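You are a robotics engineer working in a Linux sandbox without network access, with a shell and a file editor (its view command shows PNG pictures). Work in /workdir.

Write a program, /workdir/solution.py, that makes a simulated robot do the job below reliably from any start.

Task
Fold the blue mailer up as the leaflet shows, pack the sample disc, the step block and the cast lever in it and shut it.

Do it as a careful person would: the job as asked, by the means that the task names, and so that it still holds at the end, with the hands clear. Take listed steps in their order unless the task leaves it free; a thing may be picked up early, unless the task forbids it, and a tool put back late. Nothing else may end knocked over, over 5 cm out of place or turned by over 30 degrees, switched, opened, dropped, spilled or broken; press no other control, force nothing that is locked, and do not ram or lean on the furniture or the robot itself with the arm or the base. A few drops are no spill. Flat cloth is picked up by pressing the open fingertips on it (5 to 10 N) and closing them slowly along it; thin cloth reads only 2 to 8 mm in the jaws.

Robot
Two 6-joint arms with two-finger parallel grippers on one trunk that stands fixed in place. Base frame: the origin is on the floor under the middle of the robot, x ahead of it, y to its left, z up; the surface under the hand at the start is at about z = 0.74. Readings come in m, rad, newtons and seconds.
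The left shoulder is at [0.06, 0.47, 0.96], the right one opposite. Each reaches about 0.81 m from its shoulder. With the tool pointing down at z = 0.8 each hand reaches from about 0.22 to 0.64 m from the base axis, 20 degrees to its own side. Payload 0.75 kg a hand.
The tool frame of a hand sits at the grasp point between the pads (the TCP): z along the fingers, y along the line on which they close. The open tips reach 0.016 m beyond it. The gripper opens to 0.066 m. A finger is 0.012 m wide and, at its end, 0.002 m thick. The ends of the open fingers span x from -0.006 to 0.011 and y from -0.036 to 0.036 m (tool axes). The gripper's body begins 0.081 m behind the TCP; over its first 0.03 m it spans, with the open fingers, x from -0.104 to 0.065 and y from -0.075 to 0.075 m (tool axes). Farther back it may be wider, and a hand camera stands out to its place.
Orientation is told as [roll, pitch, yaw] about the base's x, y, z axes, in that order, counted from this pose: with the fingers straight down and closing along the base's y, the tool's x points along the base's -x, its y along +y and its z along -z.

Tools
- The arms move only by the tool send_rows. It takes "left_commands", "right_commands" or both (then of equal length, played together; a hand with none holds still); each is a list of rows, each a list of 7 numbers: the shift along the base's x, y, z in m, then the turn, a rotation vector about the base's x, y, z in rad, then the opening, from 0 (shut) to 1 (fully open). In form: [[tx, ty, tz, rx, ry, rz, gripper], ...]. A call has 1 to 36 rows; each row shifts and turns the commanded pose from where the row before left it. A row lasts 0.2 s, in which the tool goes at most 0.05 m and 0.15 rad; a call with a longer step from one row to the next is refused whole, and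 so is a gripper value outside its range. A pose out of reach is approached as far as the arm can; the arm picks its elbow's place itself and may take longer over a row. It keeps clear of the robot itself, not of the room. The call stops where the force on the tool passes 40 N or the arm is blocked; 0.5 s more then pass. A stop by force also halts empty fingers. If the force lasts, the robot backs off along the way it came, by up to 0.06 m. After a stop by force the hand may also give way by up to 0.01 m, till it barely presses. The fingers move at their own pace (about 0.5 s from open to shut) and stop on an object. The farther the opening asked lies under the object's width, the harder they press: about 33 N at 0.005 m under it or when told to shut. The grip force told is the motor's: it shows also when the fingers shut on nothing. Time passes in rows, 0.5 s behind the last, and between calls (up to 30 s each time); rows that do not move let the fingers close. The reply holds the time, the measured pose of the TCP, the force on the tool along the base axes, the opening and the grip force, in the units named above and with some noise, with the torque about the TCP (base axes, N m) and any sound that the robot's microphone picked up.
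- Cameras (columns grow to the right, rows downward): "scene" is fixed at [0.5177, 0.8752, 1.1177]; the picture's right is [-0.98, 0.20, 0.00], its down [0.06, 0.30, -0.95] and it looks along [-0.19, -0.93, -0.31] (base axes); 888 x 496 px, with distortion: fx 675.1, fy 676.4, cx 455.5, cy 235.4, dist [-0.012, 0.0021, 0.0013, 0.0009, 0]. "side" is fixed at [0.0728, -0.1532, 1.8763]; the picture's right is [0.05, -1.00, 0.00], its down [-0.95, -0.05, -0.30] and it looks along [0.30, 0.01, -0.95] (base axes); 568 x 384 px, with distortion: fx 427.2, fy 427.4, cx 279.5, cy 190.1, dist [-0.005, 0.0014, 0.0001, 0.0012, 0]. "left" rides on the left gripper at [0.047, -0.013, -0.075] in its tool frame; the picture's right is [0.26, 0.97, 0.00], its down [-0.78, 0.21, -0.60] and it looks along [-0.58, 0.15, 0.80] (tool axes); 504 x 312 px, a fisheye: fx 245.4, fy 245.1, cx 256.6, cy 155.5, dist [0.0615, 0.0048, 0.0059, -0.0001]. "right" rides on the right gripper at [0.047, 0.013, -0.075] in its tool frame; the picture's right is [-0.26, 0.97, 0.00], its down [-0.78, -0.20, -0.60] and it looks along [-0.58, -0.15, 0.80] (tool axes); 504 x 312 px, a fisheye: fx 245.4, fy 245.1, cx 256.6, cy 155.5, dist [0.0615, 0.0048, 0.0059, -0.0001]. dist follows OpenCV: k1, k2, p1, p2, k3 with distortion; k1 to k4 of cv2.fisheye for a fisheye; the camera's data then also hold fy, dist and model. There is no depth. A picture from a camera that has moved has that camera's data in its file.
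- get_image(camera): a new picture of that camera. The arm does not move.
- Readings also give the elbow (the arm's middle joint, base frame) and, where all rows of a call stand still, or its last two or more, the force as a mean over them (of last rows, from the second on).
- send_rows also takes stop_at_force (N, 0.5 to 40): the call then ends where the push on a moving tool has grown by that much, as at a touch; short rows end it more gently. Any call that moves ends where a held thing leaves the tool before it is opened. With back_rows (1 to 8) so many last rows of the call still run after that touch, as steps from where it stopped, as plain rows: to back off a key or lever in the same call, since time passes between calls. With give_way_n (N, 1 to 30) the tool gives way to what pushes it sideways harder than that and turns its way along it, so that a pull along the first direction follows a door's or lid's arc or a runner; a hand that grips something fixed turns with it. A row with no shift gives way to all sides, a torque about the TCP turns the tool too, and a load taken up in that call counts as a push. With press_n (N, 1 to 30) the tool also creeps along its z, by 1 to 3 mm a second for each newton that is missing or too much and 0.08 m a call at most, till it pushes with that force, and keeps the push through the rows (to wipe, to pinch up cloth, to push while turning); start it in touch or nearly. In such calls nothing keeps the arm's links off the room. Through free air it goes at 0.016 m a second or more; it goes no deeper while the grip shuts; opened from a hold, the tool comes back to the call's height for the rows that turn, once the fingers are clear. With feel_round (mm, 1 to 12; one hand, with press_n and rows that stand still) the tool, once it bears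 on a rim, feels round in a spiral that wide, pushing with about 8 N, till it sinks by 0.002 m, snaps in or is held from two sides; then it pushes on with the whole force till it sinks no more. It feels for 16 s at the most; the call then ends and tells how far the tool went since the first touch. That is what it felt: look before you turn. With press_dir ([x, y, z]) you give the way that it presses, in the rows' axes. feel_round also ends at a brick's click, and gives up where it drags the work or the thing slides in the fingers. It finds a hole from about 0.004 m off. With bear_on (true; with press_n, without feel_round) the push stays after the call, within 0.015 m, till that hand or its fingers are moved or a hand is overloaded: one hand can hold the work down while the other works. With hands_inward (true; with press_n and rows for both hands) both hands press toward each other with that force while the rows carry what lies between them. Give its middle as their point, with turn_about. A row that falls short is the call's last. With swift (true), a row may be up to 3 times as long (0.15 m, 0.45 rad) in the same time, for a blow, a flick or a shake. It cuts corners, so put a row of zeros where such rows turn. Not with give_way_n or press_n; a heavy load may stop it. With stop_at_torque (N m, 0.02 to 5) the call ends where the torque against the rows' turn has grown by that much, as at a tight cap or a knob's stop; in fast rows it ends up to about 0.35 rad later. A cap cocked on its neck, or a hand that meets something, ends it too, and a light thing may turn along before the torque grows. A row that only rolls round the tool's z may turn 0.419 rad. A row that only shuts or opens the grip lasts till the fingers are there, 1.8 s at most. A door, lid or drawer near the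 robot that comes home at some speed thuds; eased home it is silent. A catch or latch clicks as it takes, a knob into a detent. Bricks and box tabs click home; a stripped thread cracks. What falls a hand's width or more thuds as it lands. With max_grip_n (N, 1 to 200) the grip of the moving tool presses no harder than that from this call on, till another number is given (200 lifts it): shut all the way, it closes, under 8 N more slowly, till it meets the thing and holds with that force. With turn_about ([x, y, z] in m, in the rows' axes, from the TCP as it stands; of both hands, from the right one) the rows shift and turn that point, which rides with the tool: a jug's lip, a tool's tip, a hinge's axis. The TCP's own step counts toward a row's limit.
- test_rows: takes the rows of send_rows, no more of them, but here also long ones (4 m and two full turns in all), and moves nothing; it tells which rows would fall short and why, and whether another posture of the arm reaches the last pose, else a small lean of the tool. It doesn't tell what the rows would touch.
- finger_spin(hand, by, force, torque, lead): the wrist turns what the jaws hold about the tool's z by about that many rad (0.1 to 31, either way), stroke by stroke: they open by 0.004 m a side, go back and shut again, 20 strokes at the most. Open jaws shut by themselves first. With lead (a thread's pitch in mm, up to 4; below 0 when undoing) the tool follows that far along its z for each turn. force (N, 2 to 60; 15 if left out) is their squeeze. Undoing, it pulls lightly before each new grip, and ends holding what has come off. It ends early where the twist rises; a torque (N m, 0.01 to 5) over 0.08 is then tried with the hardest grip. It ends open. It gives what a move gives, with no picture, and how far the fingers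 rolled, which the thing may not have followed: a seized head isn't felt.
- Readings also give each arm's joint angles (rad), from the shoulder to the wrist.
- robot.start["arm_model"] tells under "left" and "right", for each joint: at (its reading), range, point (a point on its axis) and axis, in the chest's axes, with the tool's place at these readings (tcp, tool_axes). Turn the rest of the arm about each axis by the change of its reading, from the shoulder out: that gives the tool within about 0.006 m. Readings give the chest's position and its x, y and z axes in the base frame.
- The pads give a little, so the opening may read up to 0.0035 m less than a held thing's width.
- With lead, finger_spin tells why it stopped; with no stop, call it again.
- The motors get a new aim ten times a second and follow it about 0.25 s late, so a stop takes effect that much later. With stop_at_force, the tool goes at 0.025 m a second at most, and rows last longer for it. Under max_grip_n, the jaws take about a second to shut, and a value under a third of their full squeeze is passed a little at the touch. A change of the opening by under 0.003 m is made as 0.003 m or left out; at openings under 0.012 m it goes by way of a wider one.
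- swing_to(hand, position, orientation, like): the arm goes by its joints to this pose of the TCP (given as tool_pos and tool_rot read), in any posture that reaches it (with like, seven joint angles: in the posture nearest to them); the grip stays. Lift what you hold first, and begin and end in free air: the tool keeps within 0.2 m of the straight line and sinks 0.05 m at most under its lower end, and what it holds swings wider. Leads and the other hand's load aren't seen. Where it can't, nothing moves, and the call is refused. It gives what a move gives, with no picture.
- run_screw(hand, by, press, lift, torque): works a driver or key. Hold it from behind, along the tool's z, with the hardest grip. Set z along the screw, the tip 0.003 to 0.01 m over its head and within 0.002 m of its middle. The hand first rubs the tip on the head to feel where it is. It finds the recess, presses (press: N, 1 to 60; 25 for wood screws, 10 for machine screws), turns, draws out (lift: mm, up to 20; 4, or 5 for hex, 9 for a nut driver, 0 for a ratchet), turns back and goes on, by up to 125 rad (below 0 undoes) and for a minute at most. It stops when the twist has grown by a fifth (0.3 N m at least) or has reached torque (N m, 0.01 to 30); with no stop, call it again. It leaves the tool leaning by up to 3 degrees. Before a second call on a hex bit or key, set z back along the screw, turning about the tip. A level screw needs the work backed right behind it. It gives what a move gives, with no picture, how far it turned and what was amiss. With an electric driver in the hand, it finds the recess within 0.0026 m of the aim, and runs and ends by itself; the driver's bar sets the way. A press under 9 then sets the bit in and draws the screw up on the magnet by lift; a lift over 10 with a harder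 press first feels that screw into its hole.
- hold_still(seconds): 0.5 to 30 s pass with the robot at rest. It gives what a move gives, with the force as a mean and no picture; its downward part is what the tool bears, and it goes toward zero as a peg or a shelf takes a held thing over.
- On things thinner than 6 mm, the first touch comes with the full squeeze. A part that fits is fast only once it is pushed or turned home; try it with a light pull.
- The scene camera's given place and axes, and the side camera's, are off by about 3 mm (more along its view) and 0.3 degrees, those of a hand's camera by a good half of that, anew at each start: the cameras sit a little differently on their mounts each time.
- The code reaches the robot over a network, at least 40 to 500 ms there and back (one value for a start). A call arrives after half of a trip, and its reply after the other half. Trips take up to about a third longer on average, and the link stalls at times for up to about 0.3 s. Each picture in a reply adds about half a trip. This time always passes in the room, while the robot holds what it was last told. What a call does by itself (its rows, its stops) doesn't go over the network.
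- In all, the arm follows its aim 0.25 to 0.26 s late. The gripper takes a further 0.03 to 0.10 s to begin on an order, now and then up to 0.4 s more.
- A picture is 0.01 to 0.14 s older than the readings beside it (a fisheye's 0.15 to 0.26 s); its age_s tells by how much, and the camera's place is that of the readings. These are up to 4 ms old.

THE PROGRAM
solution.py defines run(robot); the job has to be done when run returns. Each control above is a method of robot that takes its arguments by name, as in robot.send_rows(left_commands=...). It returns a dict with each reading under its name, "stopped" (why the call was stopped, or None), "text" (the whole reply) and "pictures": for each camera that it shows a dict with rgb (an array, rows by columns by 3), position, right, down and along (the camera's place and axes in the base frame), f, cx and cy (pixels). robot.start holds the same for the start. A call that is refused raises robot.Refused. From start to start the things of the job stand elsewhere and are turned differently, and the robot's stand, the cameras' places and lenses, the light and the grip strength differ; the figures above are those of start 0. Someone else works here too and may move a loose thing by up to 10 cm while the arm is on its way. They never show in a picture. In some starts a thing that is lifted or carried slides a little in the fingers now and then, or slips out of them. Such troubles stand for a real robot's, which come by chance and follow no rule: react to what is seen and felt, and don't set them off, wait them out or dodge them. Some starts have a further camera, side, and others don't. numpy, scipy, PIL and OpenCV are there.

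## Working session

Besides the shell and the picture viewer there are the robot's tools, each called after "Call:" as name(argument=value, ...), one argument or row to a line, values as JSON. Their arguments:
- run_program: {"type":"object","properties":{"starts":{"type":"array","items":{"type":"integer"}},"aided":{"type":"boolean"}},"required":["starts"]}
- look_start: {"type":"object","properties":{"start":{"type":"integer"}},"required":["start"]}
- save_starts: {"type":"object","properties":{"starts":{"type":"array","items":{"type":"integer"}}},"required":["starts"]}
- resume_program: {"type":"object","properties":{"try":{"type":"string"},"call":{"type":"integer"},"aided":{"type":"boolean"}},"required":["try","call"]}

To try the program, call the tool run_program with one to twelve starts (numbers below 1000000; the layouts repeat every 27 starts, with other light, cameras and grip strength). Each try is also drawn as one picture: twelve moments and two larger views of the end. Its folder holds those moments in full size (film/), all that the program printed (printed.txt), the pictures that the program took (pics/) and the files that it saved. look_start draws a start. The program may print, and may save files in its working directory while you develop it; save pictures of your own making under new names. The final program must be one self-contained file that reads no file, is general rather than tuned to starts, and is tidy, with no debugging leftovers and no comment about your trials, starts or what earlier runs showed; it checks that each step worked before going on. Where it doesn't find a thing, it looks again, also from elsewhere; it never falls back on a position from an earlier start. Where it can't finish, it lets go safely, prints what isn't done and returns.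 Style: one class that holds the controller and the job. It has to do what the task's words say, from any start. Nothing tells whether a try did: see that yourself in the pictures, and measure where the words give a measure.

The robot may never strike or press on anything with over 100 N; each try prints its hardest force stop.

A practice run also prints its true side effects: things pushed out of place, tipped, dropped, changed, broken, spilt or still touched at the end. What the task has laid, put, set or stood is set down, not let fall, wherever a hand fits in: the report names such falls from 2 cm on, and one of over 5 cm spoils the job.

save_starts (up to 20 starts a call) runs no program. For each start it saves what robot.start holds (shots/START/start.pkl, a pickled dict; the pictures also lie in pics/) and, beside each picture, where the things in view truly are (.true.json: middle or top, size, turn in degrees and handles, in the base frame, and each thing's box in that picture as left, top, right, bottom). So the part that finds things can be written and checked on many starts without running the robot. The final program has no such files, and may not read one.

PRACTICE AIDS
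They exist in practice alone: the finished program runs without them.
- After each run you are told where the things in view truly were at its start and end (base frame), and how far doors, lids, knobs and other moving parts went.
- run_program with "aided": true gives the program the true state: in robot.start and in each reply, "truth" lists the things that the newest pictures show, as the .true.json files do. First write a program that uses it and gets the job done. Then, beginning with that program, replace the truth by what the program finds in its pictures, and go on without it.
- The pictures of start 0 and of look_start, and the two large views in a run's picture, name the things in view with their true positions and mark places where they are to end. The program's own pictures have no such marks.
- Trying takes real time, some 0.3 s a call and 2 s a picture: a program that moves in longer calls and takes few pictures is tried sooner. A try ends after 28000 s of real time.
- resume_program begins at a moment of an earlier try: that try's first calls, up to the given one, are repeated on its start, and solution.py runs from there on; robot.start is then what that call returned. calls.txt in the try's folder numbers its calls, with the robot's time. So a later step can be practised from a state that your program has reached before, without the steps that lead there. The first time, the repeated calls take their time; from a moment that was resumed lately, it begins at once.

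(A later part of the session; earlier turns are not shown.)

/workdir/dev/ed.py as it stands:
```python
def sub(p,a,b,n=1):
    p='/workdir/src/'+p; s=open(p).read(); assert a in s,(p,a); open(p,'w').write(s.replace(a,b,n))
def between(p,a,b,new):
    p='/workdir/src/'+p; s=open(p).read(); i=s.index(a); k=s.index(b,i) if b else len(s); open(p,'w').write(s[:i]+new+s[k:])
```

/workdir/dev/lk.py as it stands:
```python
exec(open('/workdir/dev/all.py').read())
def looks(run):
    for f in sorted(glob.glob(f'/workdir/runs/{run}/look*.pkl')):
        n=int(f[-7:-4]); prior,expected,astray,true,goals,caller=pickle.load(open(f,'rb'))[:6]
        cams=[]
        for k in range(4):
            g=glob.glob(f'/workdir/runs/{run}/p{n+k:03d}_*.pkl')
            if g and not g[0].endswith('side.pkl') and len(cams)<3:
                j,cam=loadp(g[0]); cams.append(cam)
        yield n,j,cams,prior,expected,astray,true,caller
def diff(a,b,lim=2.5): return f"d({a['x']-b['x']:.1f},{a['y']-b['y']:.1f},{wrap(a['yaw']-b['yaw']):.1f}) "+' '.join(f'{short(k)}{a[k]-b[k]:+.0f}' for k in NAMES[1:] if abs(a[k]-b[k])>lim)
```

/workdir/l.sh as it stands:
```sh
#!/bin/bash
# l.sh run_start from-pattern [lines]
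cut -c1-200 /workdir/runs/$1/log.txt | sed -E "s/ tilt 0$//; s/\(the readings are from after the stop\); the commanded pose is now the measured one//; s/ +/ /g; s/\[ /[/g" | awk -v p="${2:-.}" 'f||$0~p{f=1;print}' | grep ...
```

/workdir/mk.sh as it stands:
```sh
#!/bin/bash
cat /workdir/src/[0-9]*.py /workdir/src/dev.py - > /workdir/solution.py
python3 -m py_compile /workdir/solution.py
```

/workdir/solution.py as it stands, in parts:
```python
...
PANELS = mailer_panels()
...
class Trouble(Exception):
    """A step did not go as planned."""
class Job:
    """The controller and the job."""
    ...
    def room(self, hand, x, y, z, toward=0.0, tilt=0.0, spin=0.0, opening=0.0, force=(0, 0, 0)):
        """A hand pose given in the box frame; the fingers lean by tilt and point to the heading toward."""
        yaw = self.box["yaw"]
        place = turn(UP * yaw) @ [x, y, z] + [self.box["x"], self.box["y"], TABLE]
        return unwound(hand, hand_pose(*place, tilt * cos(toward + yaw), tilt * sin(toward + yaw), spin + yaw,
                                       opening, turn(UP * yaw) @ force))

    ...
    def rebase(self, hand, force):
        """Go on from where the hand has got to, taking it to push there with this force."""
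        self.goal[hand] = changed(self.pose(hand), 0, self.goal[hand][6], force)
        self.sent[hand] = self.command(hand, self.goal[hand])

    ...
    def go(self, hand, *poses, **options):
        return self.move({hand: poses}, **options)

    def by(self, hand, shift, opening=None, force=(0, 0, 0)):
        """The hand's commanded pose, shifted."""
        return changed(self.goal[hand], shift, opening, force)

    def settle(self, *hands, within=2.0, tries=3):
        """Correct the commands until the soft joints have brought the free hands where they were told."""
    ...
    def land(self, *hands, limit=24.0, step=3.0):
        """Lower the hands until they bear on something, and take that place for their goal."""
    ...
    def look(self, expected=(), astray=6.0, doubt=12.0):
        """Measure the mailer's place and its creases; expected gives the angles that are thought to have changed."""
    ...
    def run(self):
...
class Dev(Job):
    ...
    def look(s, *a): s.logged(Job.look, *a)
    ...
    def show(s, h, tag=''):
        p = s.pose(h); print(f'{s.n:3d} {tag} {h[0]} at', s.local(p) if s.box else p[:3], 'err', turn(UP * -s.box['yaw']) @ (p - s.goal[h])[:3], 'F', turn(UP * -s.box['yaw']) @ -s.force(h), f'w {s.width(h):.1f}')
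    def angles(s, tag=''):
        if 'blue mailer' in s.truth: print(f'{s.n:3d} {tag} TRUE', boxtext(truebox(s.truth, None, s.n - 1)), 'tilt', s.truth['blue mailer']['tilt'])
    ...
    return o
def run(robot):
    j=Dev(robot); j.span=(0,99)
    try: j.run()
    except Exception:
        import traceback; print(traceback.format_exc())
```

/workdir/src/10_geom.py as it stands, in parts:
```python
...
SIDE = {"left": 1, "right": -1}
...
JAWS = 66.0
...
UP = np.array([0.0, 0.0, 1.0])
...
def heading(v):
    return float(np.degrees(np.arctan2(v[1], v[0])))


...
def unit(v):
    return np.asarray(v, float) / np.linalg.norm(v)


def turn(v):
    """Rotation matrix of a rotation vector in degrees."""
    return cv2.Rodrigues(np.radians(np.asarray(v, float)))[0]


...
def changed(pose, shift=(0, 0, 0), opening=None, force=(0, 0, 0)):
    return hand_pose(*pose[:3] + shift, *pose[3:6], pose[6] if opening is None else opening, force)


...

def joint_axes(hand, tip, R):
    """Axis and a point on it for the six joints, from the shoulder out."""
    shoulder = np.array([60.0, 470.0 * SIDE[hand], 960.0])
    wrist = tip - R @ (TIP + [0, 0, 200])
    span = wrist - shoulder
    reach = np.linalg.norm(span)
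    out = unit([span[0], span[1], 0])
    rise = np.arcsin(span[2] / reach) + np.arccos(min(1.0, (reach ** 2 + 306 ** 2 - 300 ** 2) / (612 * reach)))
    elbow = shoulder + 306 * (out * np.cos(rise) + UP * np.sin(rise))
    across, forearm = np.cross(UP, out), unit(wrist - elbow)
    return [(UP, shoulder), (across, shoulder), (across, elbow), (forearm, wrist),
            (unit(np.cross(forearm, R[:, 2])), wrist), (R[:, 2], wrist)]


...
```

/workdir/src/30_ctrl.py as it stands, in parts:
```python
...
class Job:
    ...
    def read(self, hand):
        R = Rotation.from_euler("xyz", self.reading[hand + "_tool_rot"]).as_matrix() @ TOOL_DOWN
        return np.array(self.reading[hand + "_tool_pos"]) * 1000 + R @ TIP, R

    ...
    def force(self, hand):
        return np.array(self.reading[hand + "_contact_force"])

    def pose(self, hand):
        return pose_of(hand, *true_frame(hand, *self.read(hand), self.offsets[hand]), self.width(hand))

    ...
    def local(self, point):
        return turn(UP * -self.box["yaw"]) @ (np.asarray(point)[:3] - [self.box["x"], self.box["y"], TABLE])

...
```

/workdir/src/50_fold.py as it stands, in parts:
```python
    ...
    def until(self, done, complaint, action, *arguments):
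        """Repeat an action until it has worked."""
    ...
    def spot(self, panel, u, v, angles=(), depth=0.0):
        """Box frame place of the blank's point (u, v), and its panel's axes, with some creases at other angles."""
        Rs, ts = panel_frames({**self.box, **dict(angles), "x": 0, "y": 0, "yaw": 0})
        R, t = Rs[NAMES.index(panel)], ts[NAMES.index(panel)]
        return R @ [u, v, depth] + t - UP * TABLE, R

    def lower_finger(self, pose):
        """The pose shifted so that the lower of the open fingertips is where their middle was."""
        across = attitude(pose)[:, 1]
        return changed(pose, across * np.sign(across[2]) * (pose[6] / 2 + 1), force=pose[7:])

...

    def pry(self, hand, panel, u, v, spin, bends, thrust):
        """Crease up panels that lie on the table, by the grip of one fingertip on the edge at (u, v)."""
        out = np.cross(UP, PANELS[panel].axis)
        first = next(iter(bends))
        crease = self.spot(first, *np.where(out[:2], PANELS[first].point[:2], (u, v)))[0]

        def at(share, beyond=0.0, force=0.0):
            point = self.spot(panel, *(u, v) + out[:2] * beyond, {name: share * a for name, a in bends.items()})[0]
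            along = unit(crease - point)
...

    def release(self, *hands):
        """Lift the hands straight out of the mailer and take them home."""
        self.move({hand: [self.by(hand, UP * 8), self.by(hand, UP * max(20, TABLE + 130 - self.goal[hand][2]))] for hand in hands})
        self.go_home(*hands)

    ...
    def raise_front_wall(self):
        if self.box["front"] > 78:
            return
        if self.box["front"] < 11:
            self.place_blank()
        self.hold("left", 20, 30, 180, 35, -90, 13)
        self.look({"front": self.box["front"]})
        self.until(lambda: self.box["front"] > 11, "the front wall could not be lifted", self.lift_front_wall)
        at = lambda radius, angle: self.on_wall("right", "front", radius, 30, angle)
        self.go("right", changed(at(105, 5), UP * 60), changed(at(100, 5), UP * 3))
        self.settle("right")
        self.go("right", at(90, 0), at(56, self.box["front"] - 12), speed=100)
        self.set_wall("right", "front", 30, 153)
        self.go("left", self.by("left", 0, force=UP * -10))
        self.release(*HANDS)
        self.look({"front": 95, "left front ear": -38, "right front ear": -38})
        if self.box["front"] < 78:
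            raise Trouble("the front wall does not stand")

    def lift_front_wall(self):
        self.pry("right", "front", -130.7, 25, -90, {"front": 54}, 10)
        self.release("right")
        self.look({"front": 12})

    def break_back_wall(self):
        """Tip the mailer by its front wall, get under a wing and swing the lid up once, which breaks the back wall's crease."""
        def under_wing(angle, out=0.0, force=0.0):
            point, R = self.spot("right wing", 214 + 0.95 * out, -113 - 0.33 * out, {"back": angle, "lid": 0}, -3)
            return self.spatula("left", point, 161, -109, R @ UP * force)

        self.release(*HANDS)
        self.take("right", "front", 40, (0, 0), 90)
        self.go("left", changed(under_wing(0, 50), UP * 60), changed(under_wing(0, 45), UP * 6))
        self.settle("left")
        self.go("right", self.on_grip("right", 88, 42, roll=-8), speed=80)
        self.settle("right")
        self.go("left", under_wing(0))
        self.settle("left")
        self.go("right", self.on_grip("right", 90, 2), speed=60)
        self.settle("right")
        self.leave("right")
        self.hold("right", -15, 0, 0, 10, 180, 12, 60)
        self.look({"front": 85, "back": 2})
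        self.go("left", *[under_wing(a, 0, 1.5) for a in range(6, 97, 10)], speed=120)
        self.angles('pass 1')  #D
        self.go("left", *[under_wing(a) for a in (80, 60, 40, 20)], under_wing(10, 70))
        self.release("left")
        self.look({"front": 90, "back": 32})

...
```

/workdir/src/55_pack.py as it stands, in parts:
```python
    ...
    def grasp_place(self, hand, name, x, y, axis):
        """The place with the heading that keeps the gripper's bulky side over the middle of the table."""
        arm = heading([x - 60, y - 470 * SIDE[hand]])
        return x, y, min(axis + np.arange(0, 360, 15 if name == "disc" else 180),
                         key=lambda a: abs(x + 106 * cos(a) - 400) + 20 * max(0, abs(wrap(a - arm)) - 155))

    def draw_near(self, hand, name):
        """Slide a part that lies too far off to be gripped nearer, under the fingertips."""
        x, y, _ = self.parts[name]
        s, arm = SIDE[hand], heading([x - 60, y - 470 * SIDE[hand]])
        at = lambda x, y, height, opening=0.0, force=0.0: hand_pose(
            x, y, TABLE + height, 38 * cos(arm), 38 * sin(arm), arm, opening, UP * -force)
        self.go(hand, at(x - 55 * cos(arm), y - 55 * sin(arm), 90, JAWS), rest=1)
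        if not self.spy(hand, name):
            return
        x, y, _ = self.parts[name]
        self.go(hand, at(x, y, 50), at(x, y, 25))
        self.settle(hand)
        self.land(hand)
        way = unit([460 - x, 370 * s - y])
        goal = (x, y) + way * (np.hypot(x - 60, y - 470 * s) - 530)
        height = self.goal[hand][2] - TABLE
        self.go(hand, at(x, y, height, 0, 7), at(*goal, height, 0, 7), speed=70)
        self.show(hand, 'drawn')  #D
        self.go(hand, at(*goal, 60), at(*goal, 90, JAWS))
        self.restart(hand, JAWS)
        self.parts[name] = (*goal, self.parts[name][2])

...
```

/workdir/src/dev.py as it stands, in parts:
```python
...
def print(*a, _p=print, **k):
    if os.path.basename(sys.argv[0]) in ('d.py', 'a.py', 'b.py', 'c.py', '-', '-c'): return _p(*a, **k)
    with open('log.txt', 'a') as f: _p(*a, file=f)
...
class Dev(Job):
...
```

```bash
cd /workdir; ./l.sh 092_start178 "MARK clearing" 60; echo ------; ./l.sh 092_start66 "MARK clearing" 60
```

```text
==== MARK clearing the table 134 t 217.1
135 look (247,-62,-22.1) [693 0.97 x1] d(3.6,0.4,0.9) 
143 l at [-9.1 282.8 2.7] err [1.7 -0.9 1.7] F [-3. 3.3 -9.7] w 0.0
143 r at [125.3 100.2 2.8] err [-0.4 -4. 1.8] F [1.5 7.7 -9.6] w 0.0
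148 look (330,72,2.7) [745 0.95 x1] d(2.4,2.0,0.7) 
155 l at [-14.7 129.6 3. ] err [3.5 2.6 2. ] F [-5.6 -1.3 -8. ] w 0.0
155 r at [92.5 -74.8 2.7] err [2.3 -4. 1.7] F [5.5 5.8 -8.5] w 0.0
160 look (325,75,54.3) [603 0.90 x1] d(3.0,2.4,0.3) 
167 l at [103.6 1.5 2.8] err [-5.5 2.4 1.8] F [-2.1 -3. -8.8] w 0.0
167 r at [-33.1 -182.2 2.7] err [-4. -3. 1.7] F [7.5 -3.4 -7.8] w 0.0
172 look (366,38,80.1) [600 0.93 x1] d(3.4,1.9,0.1) 
180 l at [132.5 -28.8 2.8] err [3.8 -0.4 1.8] F [4.7 2.8 -9.9] w 0.0
180 r at [-91.7 -77.3 2.9] err [-0.2 -0.1 1.9] F [4.6 -5.4 -9.6] w 0.0
185 look (380,48,84.3) [607 0.92 x1] d(3.0,1.8,0.3) 
198 look (380,48,84.2) [356 0.83 x1] d(3.2,2.9,0.2) 
208 table r at [-105.9 22.9 20.3] err [0. 0. 0.] F [2.8 -1.6 -4.2] w 66.0
209 slid r at [-104.3 28.4 20.4] err [-6.5 -9. 0.1] F [9.6 5.7 -11.8] w 66.0
 slip [-1.5 3.4 -0.5] [1.1 10.8 -0.7]
 # 211 ['stopped in row 13 (left hand): the force on the tool passed its limit at 40 N ']
raising the front wall: stopped in row 13 (left hand): the force on the tool passed its limit at 40 N 
==== TROUBLE 211
219 look (382,54,83.7) front=6 [600 0.92 x1] d(2.7,2.5,0.7) 
225 look (382,55,83.7) [501 0.79 x1] d(2.8,2.9,0.7) front=6
234 look (383,53,83.7) front=6 [351 0.84 x1] d(3.1,2.9,0.7) 
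243 table r at [-108.5 25.7 20.1] err [0. 0. 0.] F [9.3 -4.9 -11.3] w 66.0
244 slid r at [-94.2 51.9 20.4] err [6.4 11.2 0.2] F [0.1 3.1 2.7] w 66.0
 slip [8.7 26.9 -0.5] [1.2 10.8 -0.7]
246 lift r at [-56.2 46.8 74.4] err [6.3 -5.2 2.9] F [6. -2.7 2.9] w 66.0
246 TRUE (381,50,83.0) front=63 back=4 tilt 4
246 l at [19.9 28.6 5.2] err [-2.4 -3. 2.1] F [-6.3 -3.5 -15.4] w 0.0
252 look (384,53,83.5) front=30 LFE=2 [308 0.85 x1] d(3.4,2.8,0.5) 
261 r at [-16. 29.4 20.2] err [-4.2 -0.6 -9.3] F [-0.3 0.4 -12.1] w 0.0
261 l at [20.5 30.6 2.5] err [-1.5 -2.4 -0.5] F [-0.1 -0. -12.3] w 0.0
263 max TRUE (381,50,83.0) front=159 LFE=-72 RFE=-72
270 look (384,53,83.5) front=96 LFE=-42 RFE=-43 [697 0.93 x1] d(3.2,2.2,0.5) 
==== MARK raising the front wall 272 t 433.0
283 wall held r at [-63.9 40.1 47.9] err [0.1 0.1 0.1] F [1.5 -0.1 0.3] w 1.8
310 look (386,56,83.2) front=92 back=4 LFE=-42 RFE=-43 [220 0.76 x1] d(3.8,1.6,0.2) 
313 pass 1 TRUE (382,54,83.0) front=91 back=89 lid=8 LFE=-41 RFE=-41 RW=9
318 look (386,55,83.3) front=92 back=34 LFE=-41 RFE=-43 [427 0.90 x1] d(3.8,1.1,0.3) 
==== MARK back broken 320 t 503.3
325 look (384,49,83.5) front=77 back=32 LFE=-33 RFE=-35 [403 0.92 x1] d(3.2,1.1,0.5) 
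329 l at [63.3 0.3 62.7] err [1.4 0.3 1.3] F [-4.4 -2.4 -2.8] w 0.0
329 r at [-4.2 -1. 6.7] err [0.3 -0.6 -0.6] F [2.9 -3. -19. ] w 0.0
330 upright TRUE (381,48,83.0) front=78 back=90 LFE=-31 RFE=-32
333 l at [10.6 3.1 31.8] err [0.4 3.1 -4.6] F [-2.7 -0.4 -13.2] w 0.0
335 alone TRUE (382,43,83.0) front=80 back=148 lid=-19 LBE=-27 RBE=-27 RFE=-30
337 l at [2.5 0.9 18.6] err [-0.1 0.9 -2.3] F [1.2 0.2 -16.8] w 0.0
337 r at [-185.8 -2.9 113.9] err [4.2 -2.9 13.9] F [-0.3 0.8 0.3] w 0.0
339 max TRUE (384,39,82.0) front=80 back=162 lid=-18 LBE=-76 RBE=-76 RFE=-32
345 look (385,42,82.0) front=80 back=98 lid=-20 LBE=-44 LFE=-35 RBE=-46 RFE=-29 [613 0.87 x1] d(4.0,2.0,0.0) 
==== MARK raising the back wall 347 t 564.5
352 wall held r at [-66. 18.6 47.8] err [3.2 -1.4 0.6] F [1.5 -1.2 0.3] w 1.8
361 look (346,16,-14.8) front=91 back=91 lid=-18 LBE=-44 LFE=-35 RBE=-44 RFE=-31 [928 0.89 x1] d(2.8,1.4,0.2) 
369 wall held r at [-64.8 -62.1 44.9] err [-0.9 0.9 -2.9] F [-0.3 1.4 -3.6] w 1.8
373 look (343,12,-15.2) front=90 back=89 lid=-17 LBE=-44 LFE=-34 RBE=-44 RFE=-32 [585 0.92 x1] d(3.4,1.0,0.8) 
377 left front ear l at [-113.2 121.4 43. ] err [0.6 0.2 0.8] F [-2.5 1.9 2.4] w 0.0
379 left front ear l at [-39.5 62. 37.3] err [-4.2 -0.9 -4.4] F [1.8 -1.1 -0.8] w 0.0
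379 r at [-60.5 -61. 45.1] err [0.1 -1.2 -2.8] F [0.5 1.7 -10. ] w 1.8
380 max TRUE (340,11,-16.0) front=90 back=89 LBE=-44 LFE=154 RFE=-34
------
==== MARK clearing the table 100 t 178.9
101 look (316,60,18.2) [829 0.95 x1] d(4.4,-4.3,0.2) 
109 l at [55.6 133. 2.8] err [4.4 1.5 1.8] F [-4.6 0.9 -9.3] w 0.0
109 r at [69.8 -95.9 2.8] err [-0.8 -2.8 1.8] F [7.3 4.5 -9.2] w 0.0
114 look (327,76,53.0) [701 0.94 x1] d(4.5,-3.5,-0.0) 
122 l at [99.7 3. 2.5] err [-6.7 -0.6 1.5] F [-2.5 -2.9 -10.1] w 0.0
122 r at [-26.2 -183.8 2.7] err [-1.2 -4.2 1.7] F [7.3 -3.2 -9.2] w 0.0
127 look (362,40,76.4) [721 0.96 x1] d(3.7,-3.6,-0.6) 
134 l at [136.2 -22.9 2.8] err [7.2 -1.9 1.8] F [4.5 3.2 -8.8] w 0.0
134 r at [-87. -91.6 2.8] err [-1.9 0.1 1.8] F [4.5 -6.7 -7.5] w 0.0
139 look (376,51,82.1) [724 0.96 x1] d(4.2,-4.0,0.1) 
150 look (378,50,82.2) [465 0.95 x1] d(3.6,-3.1,0.2) 
159 table r at [-109.7 25.1 20.2] err [0. 0. 0.] F [7.2 -4. -8.4] w 65.8
160 slid r at [-100.4 42.1 20.6] err [1.3 0.7 0.3] F [9.1 4.1 -7.7] w 66.0
 slip [2.4 17.1 -0.3] [1.5 10.8 -0.7]
162 lift r at [-54.7 49.4 77.2] err [14.1 7.2 5.5] F [3. -0.9 -0.9] w 65.8
162 TRUE (378,62,82.0) front=11
162 l at [23.3 25.3 2.1] err [1.2 -4.7 -0.2] F [-4.1 -0.2 -10.5] w 0.0
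168 look (382,58,81.7) front=11 [427 0.98 x1] d(4.0,-3.6,-0.3) 
178 table r at [-106.8 22. 20.4] err [0. 0. 0.] F [2.3 -1.8 -7.4] w 65.5
 # 179 ['stopped in row 5 (right hand): the force on the tool passed its limit at 40 N ']
raising the front wall: stopped in row 5 (right hand): the force on the tool passed its limit at 40 N 
==== TROUBLE 179
187 look (382,60,81.4) front=11 [684 0.96 x1] d(3.8,-5.0,-0.6) 
201 look (383,59,81.5) front=11 [419 0.96 x1] d(4.3,-4.2,-0.5) 
210 r at [-15.3 28.5 18.9] err [-3.5 -1.5 -10.6] F [-0.1 0.5 -12.5] w 0.0
210 l at [22.9 27.2 2.3] err [2.3 -4.1 -0.4] F [-2.2 -0.9 -14.1] w 0.0
212 max TRUE (383,66,83.0) front=159 LFE=-72 RFE=-72
219 look (387,62,82.6) front=96 LFE=-42 RFE=-43 [830 0.96 x1] d(4.1,-4.7,-0.4) 
==== MARK raising the front wall 221 t 390.2
233 wall held r at [-64.7 41. 46.4] err [-0.7 1. -1.4] F [4.5 -1.9 -0.4] w 2.0
262 look (390,63,82.0) front=92 back=7 LFE=-42 RFE=-43 [239 0.89 x1] d(4.6,-4.7,0.0) 
265 pass 1 TRUE (385,68,82.0) front=92 back=89 lid=8 LFE=-41 RFE=-41 RW=7
270 look (390,63,81.9) front=93 back=33 LFE=-41 RFE=-43 [390 0.91 x1] d(5.4,-5.3,-0.1) 
==== MARK back broken 272 t 471.0
279 look (389,58,82.5) front=77 back=33 LFE=-32 RFE=-37 [333 0.89 x1] d(5.1,-5.0,-0.5) 
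283 l at [62.4 2.4 58.9] err [0.5 2.4 -2.6] F [-3.2 -1.7 -3.1] w 0.0
283 r at [0.9 -1.6 6.2] err [1.3 -0.7 -0.5] F [-0. -0.4 -16.7] w 0.0
284 upright TRUE (384,63,83.0) front=81 back=93 LFE=-32 RFE=-35
287 l at [14.4 2.5 30.7] err [4.2 2.5 -5.7] F [-2.7 -1.2 -11.9] w 0.0
289 alone TRUE (384,58,82.0) front=81 back=147 lid=-20 LBE=-26 RBE=-26 RFE=-32
291 l at [4.2 0.3 18.6] err [1.6 0.3 -2.3] F [0.3 1.3 -17.8] w 0.0
291 r at [-183.9 0.1 114.2] err [6.1 0.1 14.2] F [-0.9 1.7 0.7] w 0.0
293 max TRUE (386,53,82.0) front=82 back=162 lid=-19 LBE=-77 RBE=-77 RFE=-33
299 look (386,49,80.9) front=79 back=98 lid=-20 LBE=-44 LFE=-32 RBE=-46 RFE=-34 [684 0.91 x1] d(4.6,-4.3,-0.1) 
==== MARK raising the back wall 301 t 539.5
306 wall held r at [-69.2 21.4 46.2] err [1.1 1.4 -0.9] F [2.3 -0.7 -4.8] w 2.0
315 look (343,14,-14.1) front=91 back=92 lid=-19 LBE=-44 LFE=-32 RBE=-45 RFE=-32 [960 0.91 x1] d(3.5,-5.0,-0.1) 
323 wall held r at [-64.8 -61.6 47.6] err [-0.9 1.4 -0.2] F [0.1 2.4 -1.2] w 2.0
327 look (345,13,-14.7) front=91 back=89 lid=-19 LBE=-44 LFE=-32 RBE=-45 RFE=-31 [608 0.95 x1] d(3.8,-6.2,0.3) 
331 left front ear l at [-112.1 123.8 42.9] err [0.6 1.2 0.6] F [-3.6 2.5 1.7] w 0.0
333 left front ear l at [-39.7 60.4 39.3] err [-4.7 -2.5 -2.3] F [0.9 -1.4 -1.1] w 0.0
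333 r at [-61.8 -59.8 47.8] err [0.4 0.8 -0.1] F [0.1 3.2 -12.6] w 2.0
334 max TRUE (342,18,-15.0) front=90 back=89 LBE=-44 LFE=160 RBE=-44 RFE=-32
338 look (346,12,-15.4) front=89 back=89 lid=-19 LBE=-44 LFE=94 RBE=-45 RFE=-31 [594 0.96 x1] d(4.1,-5.7,-0.4) 
 ear [1 1 1 1 1 1 1 1 1 3 12 19 17 10 6 3 3 2 2 2]
 ear angle 96.0
345 left back ear l at [123.4 118.1 6.9] err [-1.5 0. -2.5] F [-0.5 -0.1 1.8] w 0.0
347 left back ear l at [43.5 64.3 32.1] err [5.7 3.1 7.2] F [2. -0.9 -1.8] w 0.0
347 r at [-62.7 -59.6 47.4] err [0.1 1.5 -0.5] F [-0.1 1.1 -11.8] w 2.0
```

```bash
cd /workdir; cp -r src src_bak6; cat dev/ev.py | head -60; cat dev/ed.py; python3 -c "import pyflakes" ; python3 -c "import pycodestyle"; python3 --version
```

```text
exec(open('/workdir/dev/lk.py').read())
import io, contextlib
class Off(Job):
    def __init__(s):
        s.offsets={h:np.zeros(6) for h in HANDS}; s.mounts={n:np.zeros(6) for n in CAMERAS}; s.goal={h:s.home(h) for h in HANDS}; s.locked=[]; s.queue=[]; s.bent=set(); s.n=0
    def picture(s,name):
        c=s.queue.pop(0); assert c.name==name,(c.name,name); return c
    def go_home(s,*a): pass
    def restart(s,*a): pass
    def go(s,*a,**k): pass
    def angles(s,*a): pass
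def surveyed(run):
    fs=[f for f in sorted(glob.glob(f'/workdir/runs/{run}/p[0-9]*.pkl')) if 'side' not in f][:15]
    L=[loadp(f) for f in fs]; o=Off(); o.queue=[c for _,c in L]
    with contextlib.redirect_stdout(io.StringIO()): o.survey()
    return o,truebox(L[2][0].truth)
def evaluate(run,only=None,verbose=True):
    o,t=surveyed(run); print(run,'survey',diff(o.box,t)); out=[]
    for n,j,cams,prior,expected,astray,true,caller in looks(run):
        if only and not only(n,caller): continue
        o.queue=list(cams); o.box=dict(prior); rec=pickle.load(open(f'/workdir/runs/{run}/look{n:03d}.pkl','rb'))
        o.locked=rec[6] if len(rec)>6 else []
        o.bent=set(rec[7]); more=rec[8]
        try:
            if caller in('drag','place_blank'): o.look_at_blank()
            else: o.look(expected,astray,*more)
            txt=diff(o.box,true,4)
        except Trouble as e: txt=str(e)
        if verbose: print(f'  {n} {caller[:12]} v{len(getattr(o,"views",[]))} {o.fit.good} {o.fit.share:.2f}',txt)
        out.append((n,caller,dict(o.box),true))
    return out
def sub(p,a,b,n=1):
    p='/workdir/src/'+p; s=open(p).read(); assert a in s,(p,a); open(p,'w').write(s.replace(a,b,n))
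def between(p,a,b,new):
    p='/workdir/src/'+p; s=open(p).read(); i=s.index(a); k=s.index(b,i) if b else len(s); open(p,'w').write(s[:i]+new+s[k:])
Python 3.13.15Traceback (most recent call last):
  File "<string>", line 1, in <module>
    import pyflakes
ModuleNotFoundError: No module named 'pyflakes'
Traceback (most recent call last):
  File "<string>", line 1, in <module>
    import pycodestyle
ModuleNotFoundError: No module named 'pycodestyle'
```

```bash
cd /workdir; sed -n 60,140p dev/ev.py; grep -n "class Dry" -A25 dev/*.py | head -70
```

```text
dev/tools.py:102:class Dry(Dev):
dev/tools.py-103-    """runs steps without a robot and reports clearances; self.hook(j,hand,pose) may update the box"""
dev/tools.py-104-    def __init__(s,x,y,yaw,**ang):
dev/tools.py-105-        s.box=job(x,y,yaw,**ang).box; s.goal={h:s.home(h) for h in HANDS}; s.n=0; s.truth={}; s.hook=None; s.lim=15; s.parts={}
dev/tools.py-106-    def move(s,paths,**o):
dev/tools.py-107-        for k in range(max(map(len,paths.values()))):
dev/tools.py-108-            tg={h:np.array(p[min(k,len(p)-1)],float) for h,p in paths.items()}; st=dict(s.goal)
dev/tools.py-109-            n=max(1,int(max(np.linalg.norm((tg[h]-st[h])[:3])/15+np.linalg.norm((tg[h]-st[h])[3:6])/10 for h in tg)))
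dev/tools.py-110-            for h in tg:
dev/tools.py-111-                if np.abs(tg[h]-st[h])[:7].max()<.5: continue
dev/tools.py-112-                worst={}; J=[]
dev/tools.py-113-                for i in range(1,n+1):
dev/tools.py-114-                    P={**st,**{g:st[g]+(tg[g]-st[g])*i/n for g in tg}}
dev/tools.py-115-                    if s.hook: s.hook(s,h,P[h])
dev/tools.py-116-                    for kk,g in gaps(s.box,P,h,s.lim).items(): worst[kk]=min(g,worst.get(kk,99))
dev/tools.py-117-                    q=joints(h,P[h]); J.append([q['reach'],q['upper'],abs(q['r1']),-q['pitch'],abs(q['r2'])])
dev/tools.py-118-                J=np.max(J,0); bad=''.join(f' !{a}{abs(v):.0f}' for a,v,l in zip(('R','u','r1:','p','r2:'),J,(598,78,165,-24,168)) if v>l)
dev/tools.py-119-                print(h[0],np.round(s.local(tg[h])).astype(int),bad,' '.join(f'{a}:{g:.0f}' for a,g in worst.items()))
dev/tools.py-120-            s.goal.update(tg)
dev/tools.py-121-        return True
dev/tools.py-122-    def settle(s,*a,**k): pass
dev/tools.py-123-    def land(s,*a,**k): return True
dev/tools.py-124-    def call(s,*a,**k): return {}
dev/tools.py-125-    def show(s,*a): pass
dev/tools.py-126-    def snap(s,*a): pass
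dev/tools.py-127-    def angles(s,*a): pass
```

```bash
cd /workdir; cat > /tmp/a.py <<'EOF'
exec(open('/workdir/dev/ev.py').read())
st=pickle.load(open('/workdir/runs/092_start150/state.pkl','rb'))
for rng in (range(122,146),range(216,240)):
    for n in rng:
        if n not in st: continue
        j=Dev.__new__(Dev); j.__dict__.update(pickle.loads(st[n]))
        R=turn(UP*-j.box['yaw'])
        print(n,'L',j.local(j.pose('left')),'goal',j.local(j.goal['left']),R@j.goal['left'][7:],'F',R@-j.force('left'), 'sent dz', round((j.sent['left'][0]-j.read('left')[0])[2],1))
    print()
EOF
python3 /tmp/a.py
```

```text
122 L [23.9 35.6  9.3] goal [20. 30. 12.] [0. 0. 0.] F [-1.2 -1.6 -1.3] sent dz -1.1
123 L [22.5 29.9  9.8] goal [20. 30. 12.] [0. 0. 0.] F [-0.6 -1.7 -1.8] sent dz -1.5
124 L [21.1 31.4  9.7] goal [20. 30. 12.] [0. 0. 0.] F [-1.7 -1.   0. ] sent dz 3.2
125 L [20.6 31.7  9.9] goal [20. 30. 12.] [0. 0. 0.] F [0.1 0.4 1.9] sent dz 8.6
126 L [19.1 29.8  9.8] goal [20. 30.  9.] [0. 0. 0.] F [-1.5 -1.5 -1.2] sent dz -4.6
127 L [19.7 30.2  7.2] goal [20. 30.  6.] [0. 0. 0.] F [-1.2 -1.8 -1. ] sent dz -5.0
128 L [19.5 30.3  4.7] goal [20. 30.  3.] [0. 0. 0.] F [-1.4 -1.9 -1.4] sent dz -5.5
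129 L [18.9 29.9  3.3] goal [20. 30.  0.] [0. 0. 0.] F [-3.  -2.5 -5.9] sent dz -7.1
130 L [17.5 28.8  3.2] goal [20. 30. -3.] [0. 0. 0.] F [ -4.1  -4.  -11.5] sent dz -10.0
131 L [17.2 28.5  3.2] goal [17.5 28.8  3.2] [  0.   0. -13.] F [ -5.9  -4.4 -12.6] sent dz -21.9
132 L [17.2 28.5  3.2] goal [17.5 28.8  3.2] [  0.   0. -13.] F [ -5.9  -4.4 -12.6] sent dz -21.9
133 L [17.2 28.5  3.2] goal [17.5 28.8  3.2] [  0.   0. -13.] F [ -5.9  -4.4 -12.6] sent dz -21.9
134 L [19.5 30.2  3.2] goal [19.7 30.5  3.2] [  0.   0. -13.] F [ -5.9  -4.4 -12.6] sent dz -21.9
135 L [18.9 29.7  3.2] goal [19.7 30.5  3.2] [  0.   0. -13.] F [ -4.5  -4.3 -10.9] sent dz -21.9
136 L [18.9 29.6  3.2] goal [19.7 30.5  3.2] [  0.   0. -13.] F [ -3.9  -4.  -10.9] sent dz -21.9
137 L [18.8 29.6  3.2] goal [19.7 30.5  3.2] [  0.   0. -13.] F [ -4.   -4.  -10.4] sent dz -21.9
138 L [18.8 29.5  3.2] goal [19.7 30.5  3.2] [  0.   0. -13.] F [ -4.7  -3.2 -12.3] sent dz -21.9
139 L [18.7 29.4  3.2] goal [19.7 30.5  3.2] [  0.   0. -13.] F [ -2.5  -3.2 -11.2] sent dz -21.9
140 L [18.8 29.3  3.1] goal [19.7 30.5  3.2] [  0.   0. -13.] F [-2.9 -3.2 -9.9] sent dz -21.8
141 L [19.3 28.6  3.1] goal [19.7 30.5  3.2] [  0.   0. -13.] F [ -6.2  -4.5 -13.6] sent dz -21.8
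142 L [18.8 28.4  3.2] goal [19.7 30.5  3.2] [ -5.   0. -13.] F [ -7.9  -2.8 -11.9] sent dz -18.7
143 L [15.6 28.7  3.5] goal [19.7 30.5  3.2] [ -5.   0. -13.] F [-4.3  0.2 -6.9] sent dz -18.9
144 L [15.6 29.1  3.5] goal [19.7 30.5  3.2] [  0.   0. -13.] F [ 1.5 -0.5 -9.7] sent dz -22.1
145 L [15.6 29.1  3.3] goal [19.7 30.5  3.2] [  0.   0. -13.] F [ 0.9 -0.5 -8.7] sent dz -22.0

216 L [292.7  76.6 212.1] goal [292.2  73.7 210. ] [0. 0. 0.] F [ 0.   1.9 -0.7] sent dz -0.7
217 L [21.7 35.3 10. ] goal [20. 30. 12.] [0. 0. 0.] F [ 0.5 -0.2 -0.3] sent dz -1.7
218 L [22.  33.1  9.4] goal [20. 30. 12.] [0. 0. 0.] F [-0.6 -0.9 -1. ] sent dz -0.9
219 L [20.8 31.2 11. ] goal [20. 30. 12.] [0. 0. 0.] F [-0.9 -3.7 -1.3] sent dz -2.4
220 L [21.6 31.2  7.5] goal [20. 30.  9.] [0. 0. 0.] F [-2.7 -2.3 -1.3] sent dz -2.3
221 L [20.6 29.1  5.8] goal [20. 30.  6.] [0. 0. 0.] F [ 0.1 -0.7 -1. ] sent dz -3.6
222 L [21.4 28.9  3.6] goal [20. 30.  3.] [0. 0. 0.] F [-0.5 -0.7 -1.2] sent dz -4.4
223 L [20.5 28.7  3.2] goal [20. 30.  0.] [0. 0. 0.] F [-2.4 -3.  -7.6] sent dz -7.0
224 L [20.1 28.4  3.1] goal [20.5 28.7  3.2] [  0.   0. -13.] F [ -3.5  -2.7 -15.2] sent dz -22.0
225 L [20.1 28.4  3.1] goal [20.5 28.7  3.2] [  0.   0. -13.] F [ -3.5  -2.7 -15.2] sent dz -22.0
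226 L [20.1 28.4  3.1] goal [20.5 28.7  3.2] [  0.   0. -13.] F [ -3.5  -2.7 -15.2] sent dz -22.0
227 L [21.5 29.2  3.1] goal [21.9 29.5  3.2] [  0.   0. -13.] F [ -3.5  -2.7 -15.2] sent dz -22.0
228 L [21.4 29.1  3.1] goal [21.9 29.5  3.2] [  0.   0. -13.] F [ -2.8  -3.6 -15.1] sent dz -22.0
229 L [21.4 29.   3.1] goal [21.9 29.5  3.2] [  0.   0. -13.] F [ -2.4  -2.2 -14.8] sent dz -22.0
230 L [21.4 29.   3.1] goal [21.9 29.5  3.2] [  0.   0. -13.] F [ -3.1  -2.8 -14.6] sent dz -22.1
231 L [21.4 29.1  3.1] goal [21.9 29.5  3.2] [  0.   0. -13.] F [ -3.1  -3.6 -15.2] sent dz -22.1
232 L [21.4 29.1  3.1] goal [21.9 29.5  3.2] [  0.   0. -13.] F [ -3.6  -3.1 -15. ] sent dz -22.1
233 L [21.4 29.1  3.1] goal [21.9 29.5  3.2] [  0.   0. -13.] F [ -2.2  -2.  -14. ] sent dz -22.1
234 L [21.3 28.9  3.1] goal [21.9 29.5  3.2] [  0.   0. -13.] F [ -3.   -2.5 -14.8] sent dz -22.1
235 L [21.4 28.8  3. ] goal [21.9 29.5  3.2] [  0.   0. -13.] F [ -1.9  -2.3 -14.5] sent dz -22.0
236 L [21.4 28.8  3. ] goal [21.9 29.5  3.2] [  0.   0. -13.] F [ -4.   -3.6 -16.8] sent dz -22.0
237 L [21.  28.6  3.3] goal [21.9 29.5  3.2] [ -5.   0. -13.] F [ -5.8  -1.1 -12.1] sent dz -18.8
238 L [21.7 26.3  3.5] goal [21.9 29.5  3.2] [ -5.   0. -13.] F [ -4.3   0.3 -10.3] sent dz -19.0
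239 L [21.6 26.4  3.5] goal [21.9 29.5  3.2] [  0.   0. -13.] F [  0.2  -1.2 -11.9] sent dz -22.4
```

```bash
cd /workdir; cat > /tmp/b.py <<'EOF'
exec(open('/workdir/dev/ed.py').read())
between('50_fold.py','    def pry(self','    def release(self','')
between('50_fold.py','    def lift_front_wall(self','    def break_back_wall','''    def pry_front_wall(self, press):
        """Crease the front wall up by the grip of one fingertip on its edge, while the left hand presses the base."""
        crease, inward = self.spot("front", -61.5, 25)[0], turn(UP * self.box["yaw"])[:, 0]

        def at(share, beyond=0.0, thrust=0.0):
            point = self.spot("front", -130.7 - beyond, 25, {"front": 54 * share})[0]
            along = unit(crease - point)
            lift = (thrust > 0) * min(1.0, 0.3 + 3 * share) * 300 / np.linalg.norm(crease - point)
            force = thrust * along + lift * np.cross(along, PANELS["front"].axis)
            return self.lower_finger(self.room("right", *point, 0, 35 - 8 * share, -90, JAWS, force))

        self.go("right", changed(at(0, 6), UP * 70), changed(at(0, 6), UP * 5))
        self.settle("right")
        self.land("right")
        self.show("right", 'table')  #D
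        way = unit(np.cross(UP, self.goal["right"][:3] - shoulder_of("right")))
        way *= np.sign(way @ inward)
        self.go("right", self.by("right", 0, force=UP * -7), self.by("right", way * 8 / (way @ inward), force=7 * (way - UP)), speed=25)
        self.show("right", 'slid')  #D
        self.rebase("right", 7 * (way - UP))
        slip, held = self.goal["right"][:3] - at(0)[:3], self.goal["left"]
        print('   slip', turn(UP * -self.box["yaw"]) @ slip)  #D
        arc = [changed(pose, slip, force=pose[7:]) for pose in (at(share, -1, 10) for share in np.linspace(0, 1, 12) ** 1.3)]
        self.go("left", changed(held, force=UP * -press - 5 * inward))
        self.go("right", self.by("right", 0, force=10 * inward - 5 * UP), *arc, speed=100)
        self.show("right", 'lift'); self.angles(); self.show("left")  #D
        self.go("left", held)
        self.go("right", changed(at(0.9, 25), slip), changed(at(0.3, 35), slip))
        self.release("right")
        self.look({"front": 12})

''')
sub('50_fold.py','''        self.until(lambda: self.box["front"] > 11, "the front wall could not be lifted", self.lift_front_wall)
''','''        for press in (13, 16, 18):
            if self.box["front"] < 11:
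                self.pry_front_wall(press)
        if self.box["front"] < 11:
            raise Trouble("the front wall could not be lifted")
''')
sub('10_geom.py','''def joint_axes(hand, tip, R):
    """Axis and a point on it for the six joints, from the shoulder out."""
    shoulder = np.array([60.0, 470.0 * SIDE[hand], 960.0])
''','''def shoulder_of(hand):
    return np.array([60.0, 470.0 * SIDE[hand], 960.0])


def joint_axes(hand, tip, R):
    """Axis and a point on it for the six joints, from the shoulder out."""
    shoulder = shoulder_of(hand)
''')
sub('55_pack.py','''        arm = heading([x - 60, y - 470 * SIDE[hand]])
        return x, y, min(''','''        arm = heading((x, y) - shoulder_of(hand)[:2])
        return x, y, min(''')
sub('55_pack.py','''        s, arm = SIDE[hand], heading([x - 60, y - 470 * SIDE[hand]])
''','''        shoulder = shoulder_of(hand)[:2]
        arm = heading((x, y) - shoulder)
''')
sub('55_pack.py','''        way = unit([460 - x, 370 * s - y])
        goal = (x, y) + way * (np.hypot(x - 60, y - 470 * s) - 530)
''','''        way = unit([460 - x, 370 * SIDE[hand] - y])
        goal = (x, y) + way * (np.linalg.norm((x, y) - shoulder) - 530)
''')
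EOF
python3 /tmp/b.py
cat > final.sh <<'EOF'
#!/bin/bash
# builds the final solution.py
cd /workdir
{ cat src/[0-9]*.py | sed '/#D$/d'; printf '\n\ndef run(robot):\n    Job(robot).run()\n'; } > /tmp/final_raw.py
python3 - <<'PY'
import re
s=open('/tmp/final_raw.py').read()
s=re.sub(r'\n{3,}(?=    )','\n\n',s)                      # one blank line inside the class
s=re.sub(r'\n{2,}(?=(def |class |# ---))','\n\n\n',s)      # two at the top level
s=re.sub(r'(# -{20,}[a-z ]*)\n\n\n',r'\1\n\n',s)
s=re.sub(r'\n{4,}','\n\n\n',s)
open('/workdir/solution.py','w').write(s)
PY
python3 -m py_compile /workdir/solution.py; wc /workdir/solution.py
EOF
chmod +x final.sh; ./final.sh
cat > /tmp/c.py <<'EOF'
import ast,re,builtins
s=open('/workdir/solution.py').read(); t=ast.parse(s)
names=[n.id for n in ast.walk(t) if isinstance(n,ast.Name) and isinstance(n.ctx,ast.Load)]
attrs=[n.attr for n in ast.walk(t) if isinstance(n,ast.Attribute) and isinstance(n.ctx,ast.Load)]
for n in ast.walk(t):
    if isinstance(n,ast.FunctionDef):
        if n.name not in names+attrs and n.name not in('run','__init__'): print('unused def',n.name)
        loads={m.id for m in ast.walk(n) if isinstance(m,ast.Name) and isinstance(m.ctx,ast.Load)}
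        for m in ast.walk(n):
            if isinstance(m,ast.Name) and isinstance(m.ctx,ast.Store) and m.id not in loads and m.id!='_': print('unused var',n.name,m.id)
        for a in n.args.args:
            if a.arg not in loads: print('unused arg',n.name,a.arg)
for n in t.body:
    if isinstance(n,ast.Assign):
        for m in ast.walk(n.targets[0]):
            if isinstance(m,ast.Name) and m.id not in names and m.id!='_': print('unused global',m.id)
stores={n.id for n in ast.walk(t) if isinstance(n,ast.Name) and isinstance(n.ctx,ast.Store)}|{n.name for n in ast.walk(t) if isinstance(n,(ast.FunctionDef,ast.ClassDef))}|{a.arg for n in ast.walk(t) if isinstance(n,ast.arguments) for a in n.args+[x for x in(n.vararg,n.kwarg) if x]+n.kwonlyargs}|{(a.asname or a.name) for n in ast.walk(t) if isinstance(n,(ast.Import,ast.ImportFrom)) for a in n.names}|{n.name for n in ast.walk(t) if isinstance(n,ast.ExceptHandler)}
print('undefined',set(names)-stores-set(dir(builtins)))
job=[n for n in t.body if isinstance(n,ast.ClassDef) and n.name=='Job'][0]
meth={n.name for n in job.body if isinstance(n,ast.FunctionDef)}
selfs={(n.attr,type(n.ctx).__name__) for n in ast.walk(job) if isinstance(n,ast.Attribute) and isinstance(n.value,ast.Name) and n.value.id=='self'}
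init={n.attr for n in ast.walk(job.body[1]) if isinstance(n,ast.Attribute) and isinstance(n.ctx,ast.Store)}
print('undefined attrs',{a for a,c in selfs if c=='Load'}-meth-init)
print('long lines',[(i+1,len(l)) for i,l in enumerate(s.split('\n')) if len(l)>125])
print([l for l in s.split('\n') if 'print' in l])
EOF
python3 /tmp/c.py
```

```text
 1518  9633 79058 /workdir/solution.py
unused arg home self
unused arg until self
unused arg lower_finger self
unused arg over_part self
unused arg grasp_place self
unused var pick x
undefined set()
undefined attrs {'grip'}
long lines [(143, 130), (273, 126), (295, 127), (389, 127), (466, 135), (546, 131), (685, 133), (767, 129), (832, 131), (901, 131), (907, 136), (955, 136), (967, 128), (1064, 128), (1105, 126), (1125, 135), (1141, 127), (1161, 126), (1165, 127), (1279, 138), (1281, 137), (1288, 129), (1487, 126)]
['                print(f"{name}: {trouble}")', '            print("Not done: " + ", ".join(stage[0] for stage in stages))']
```

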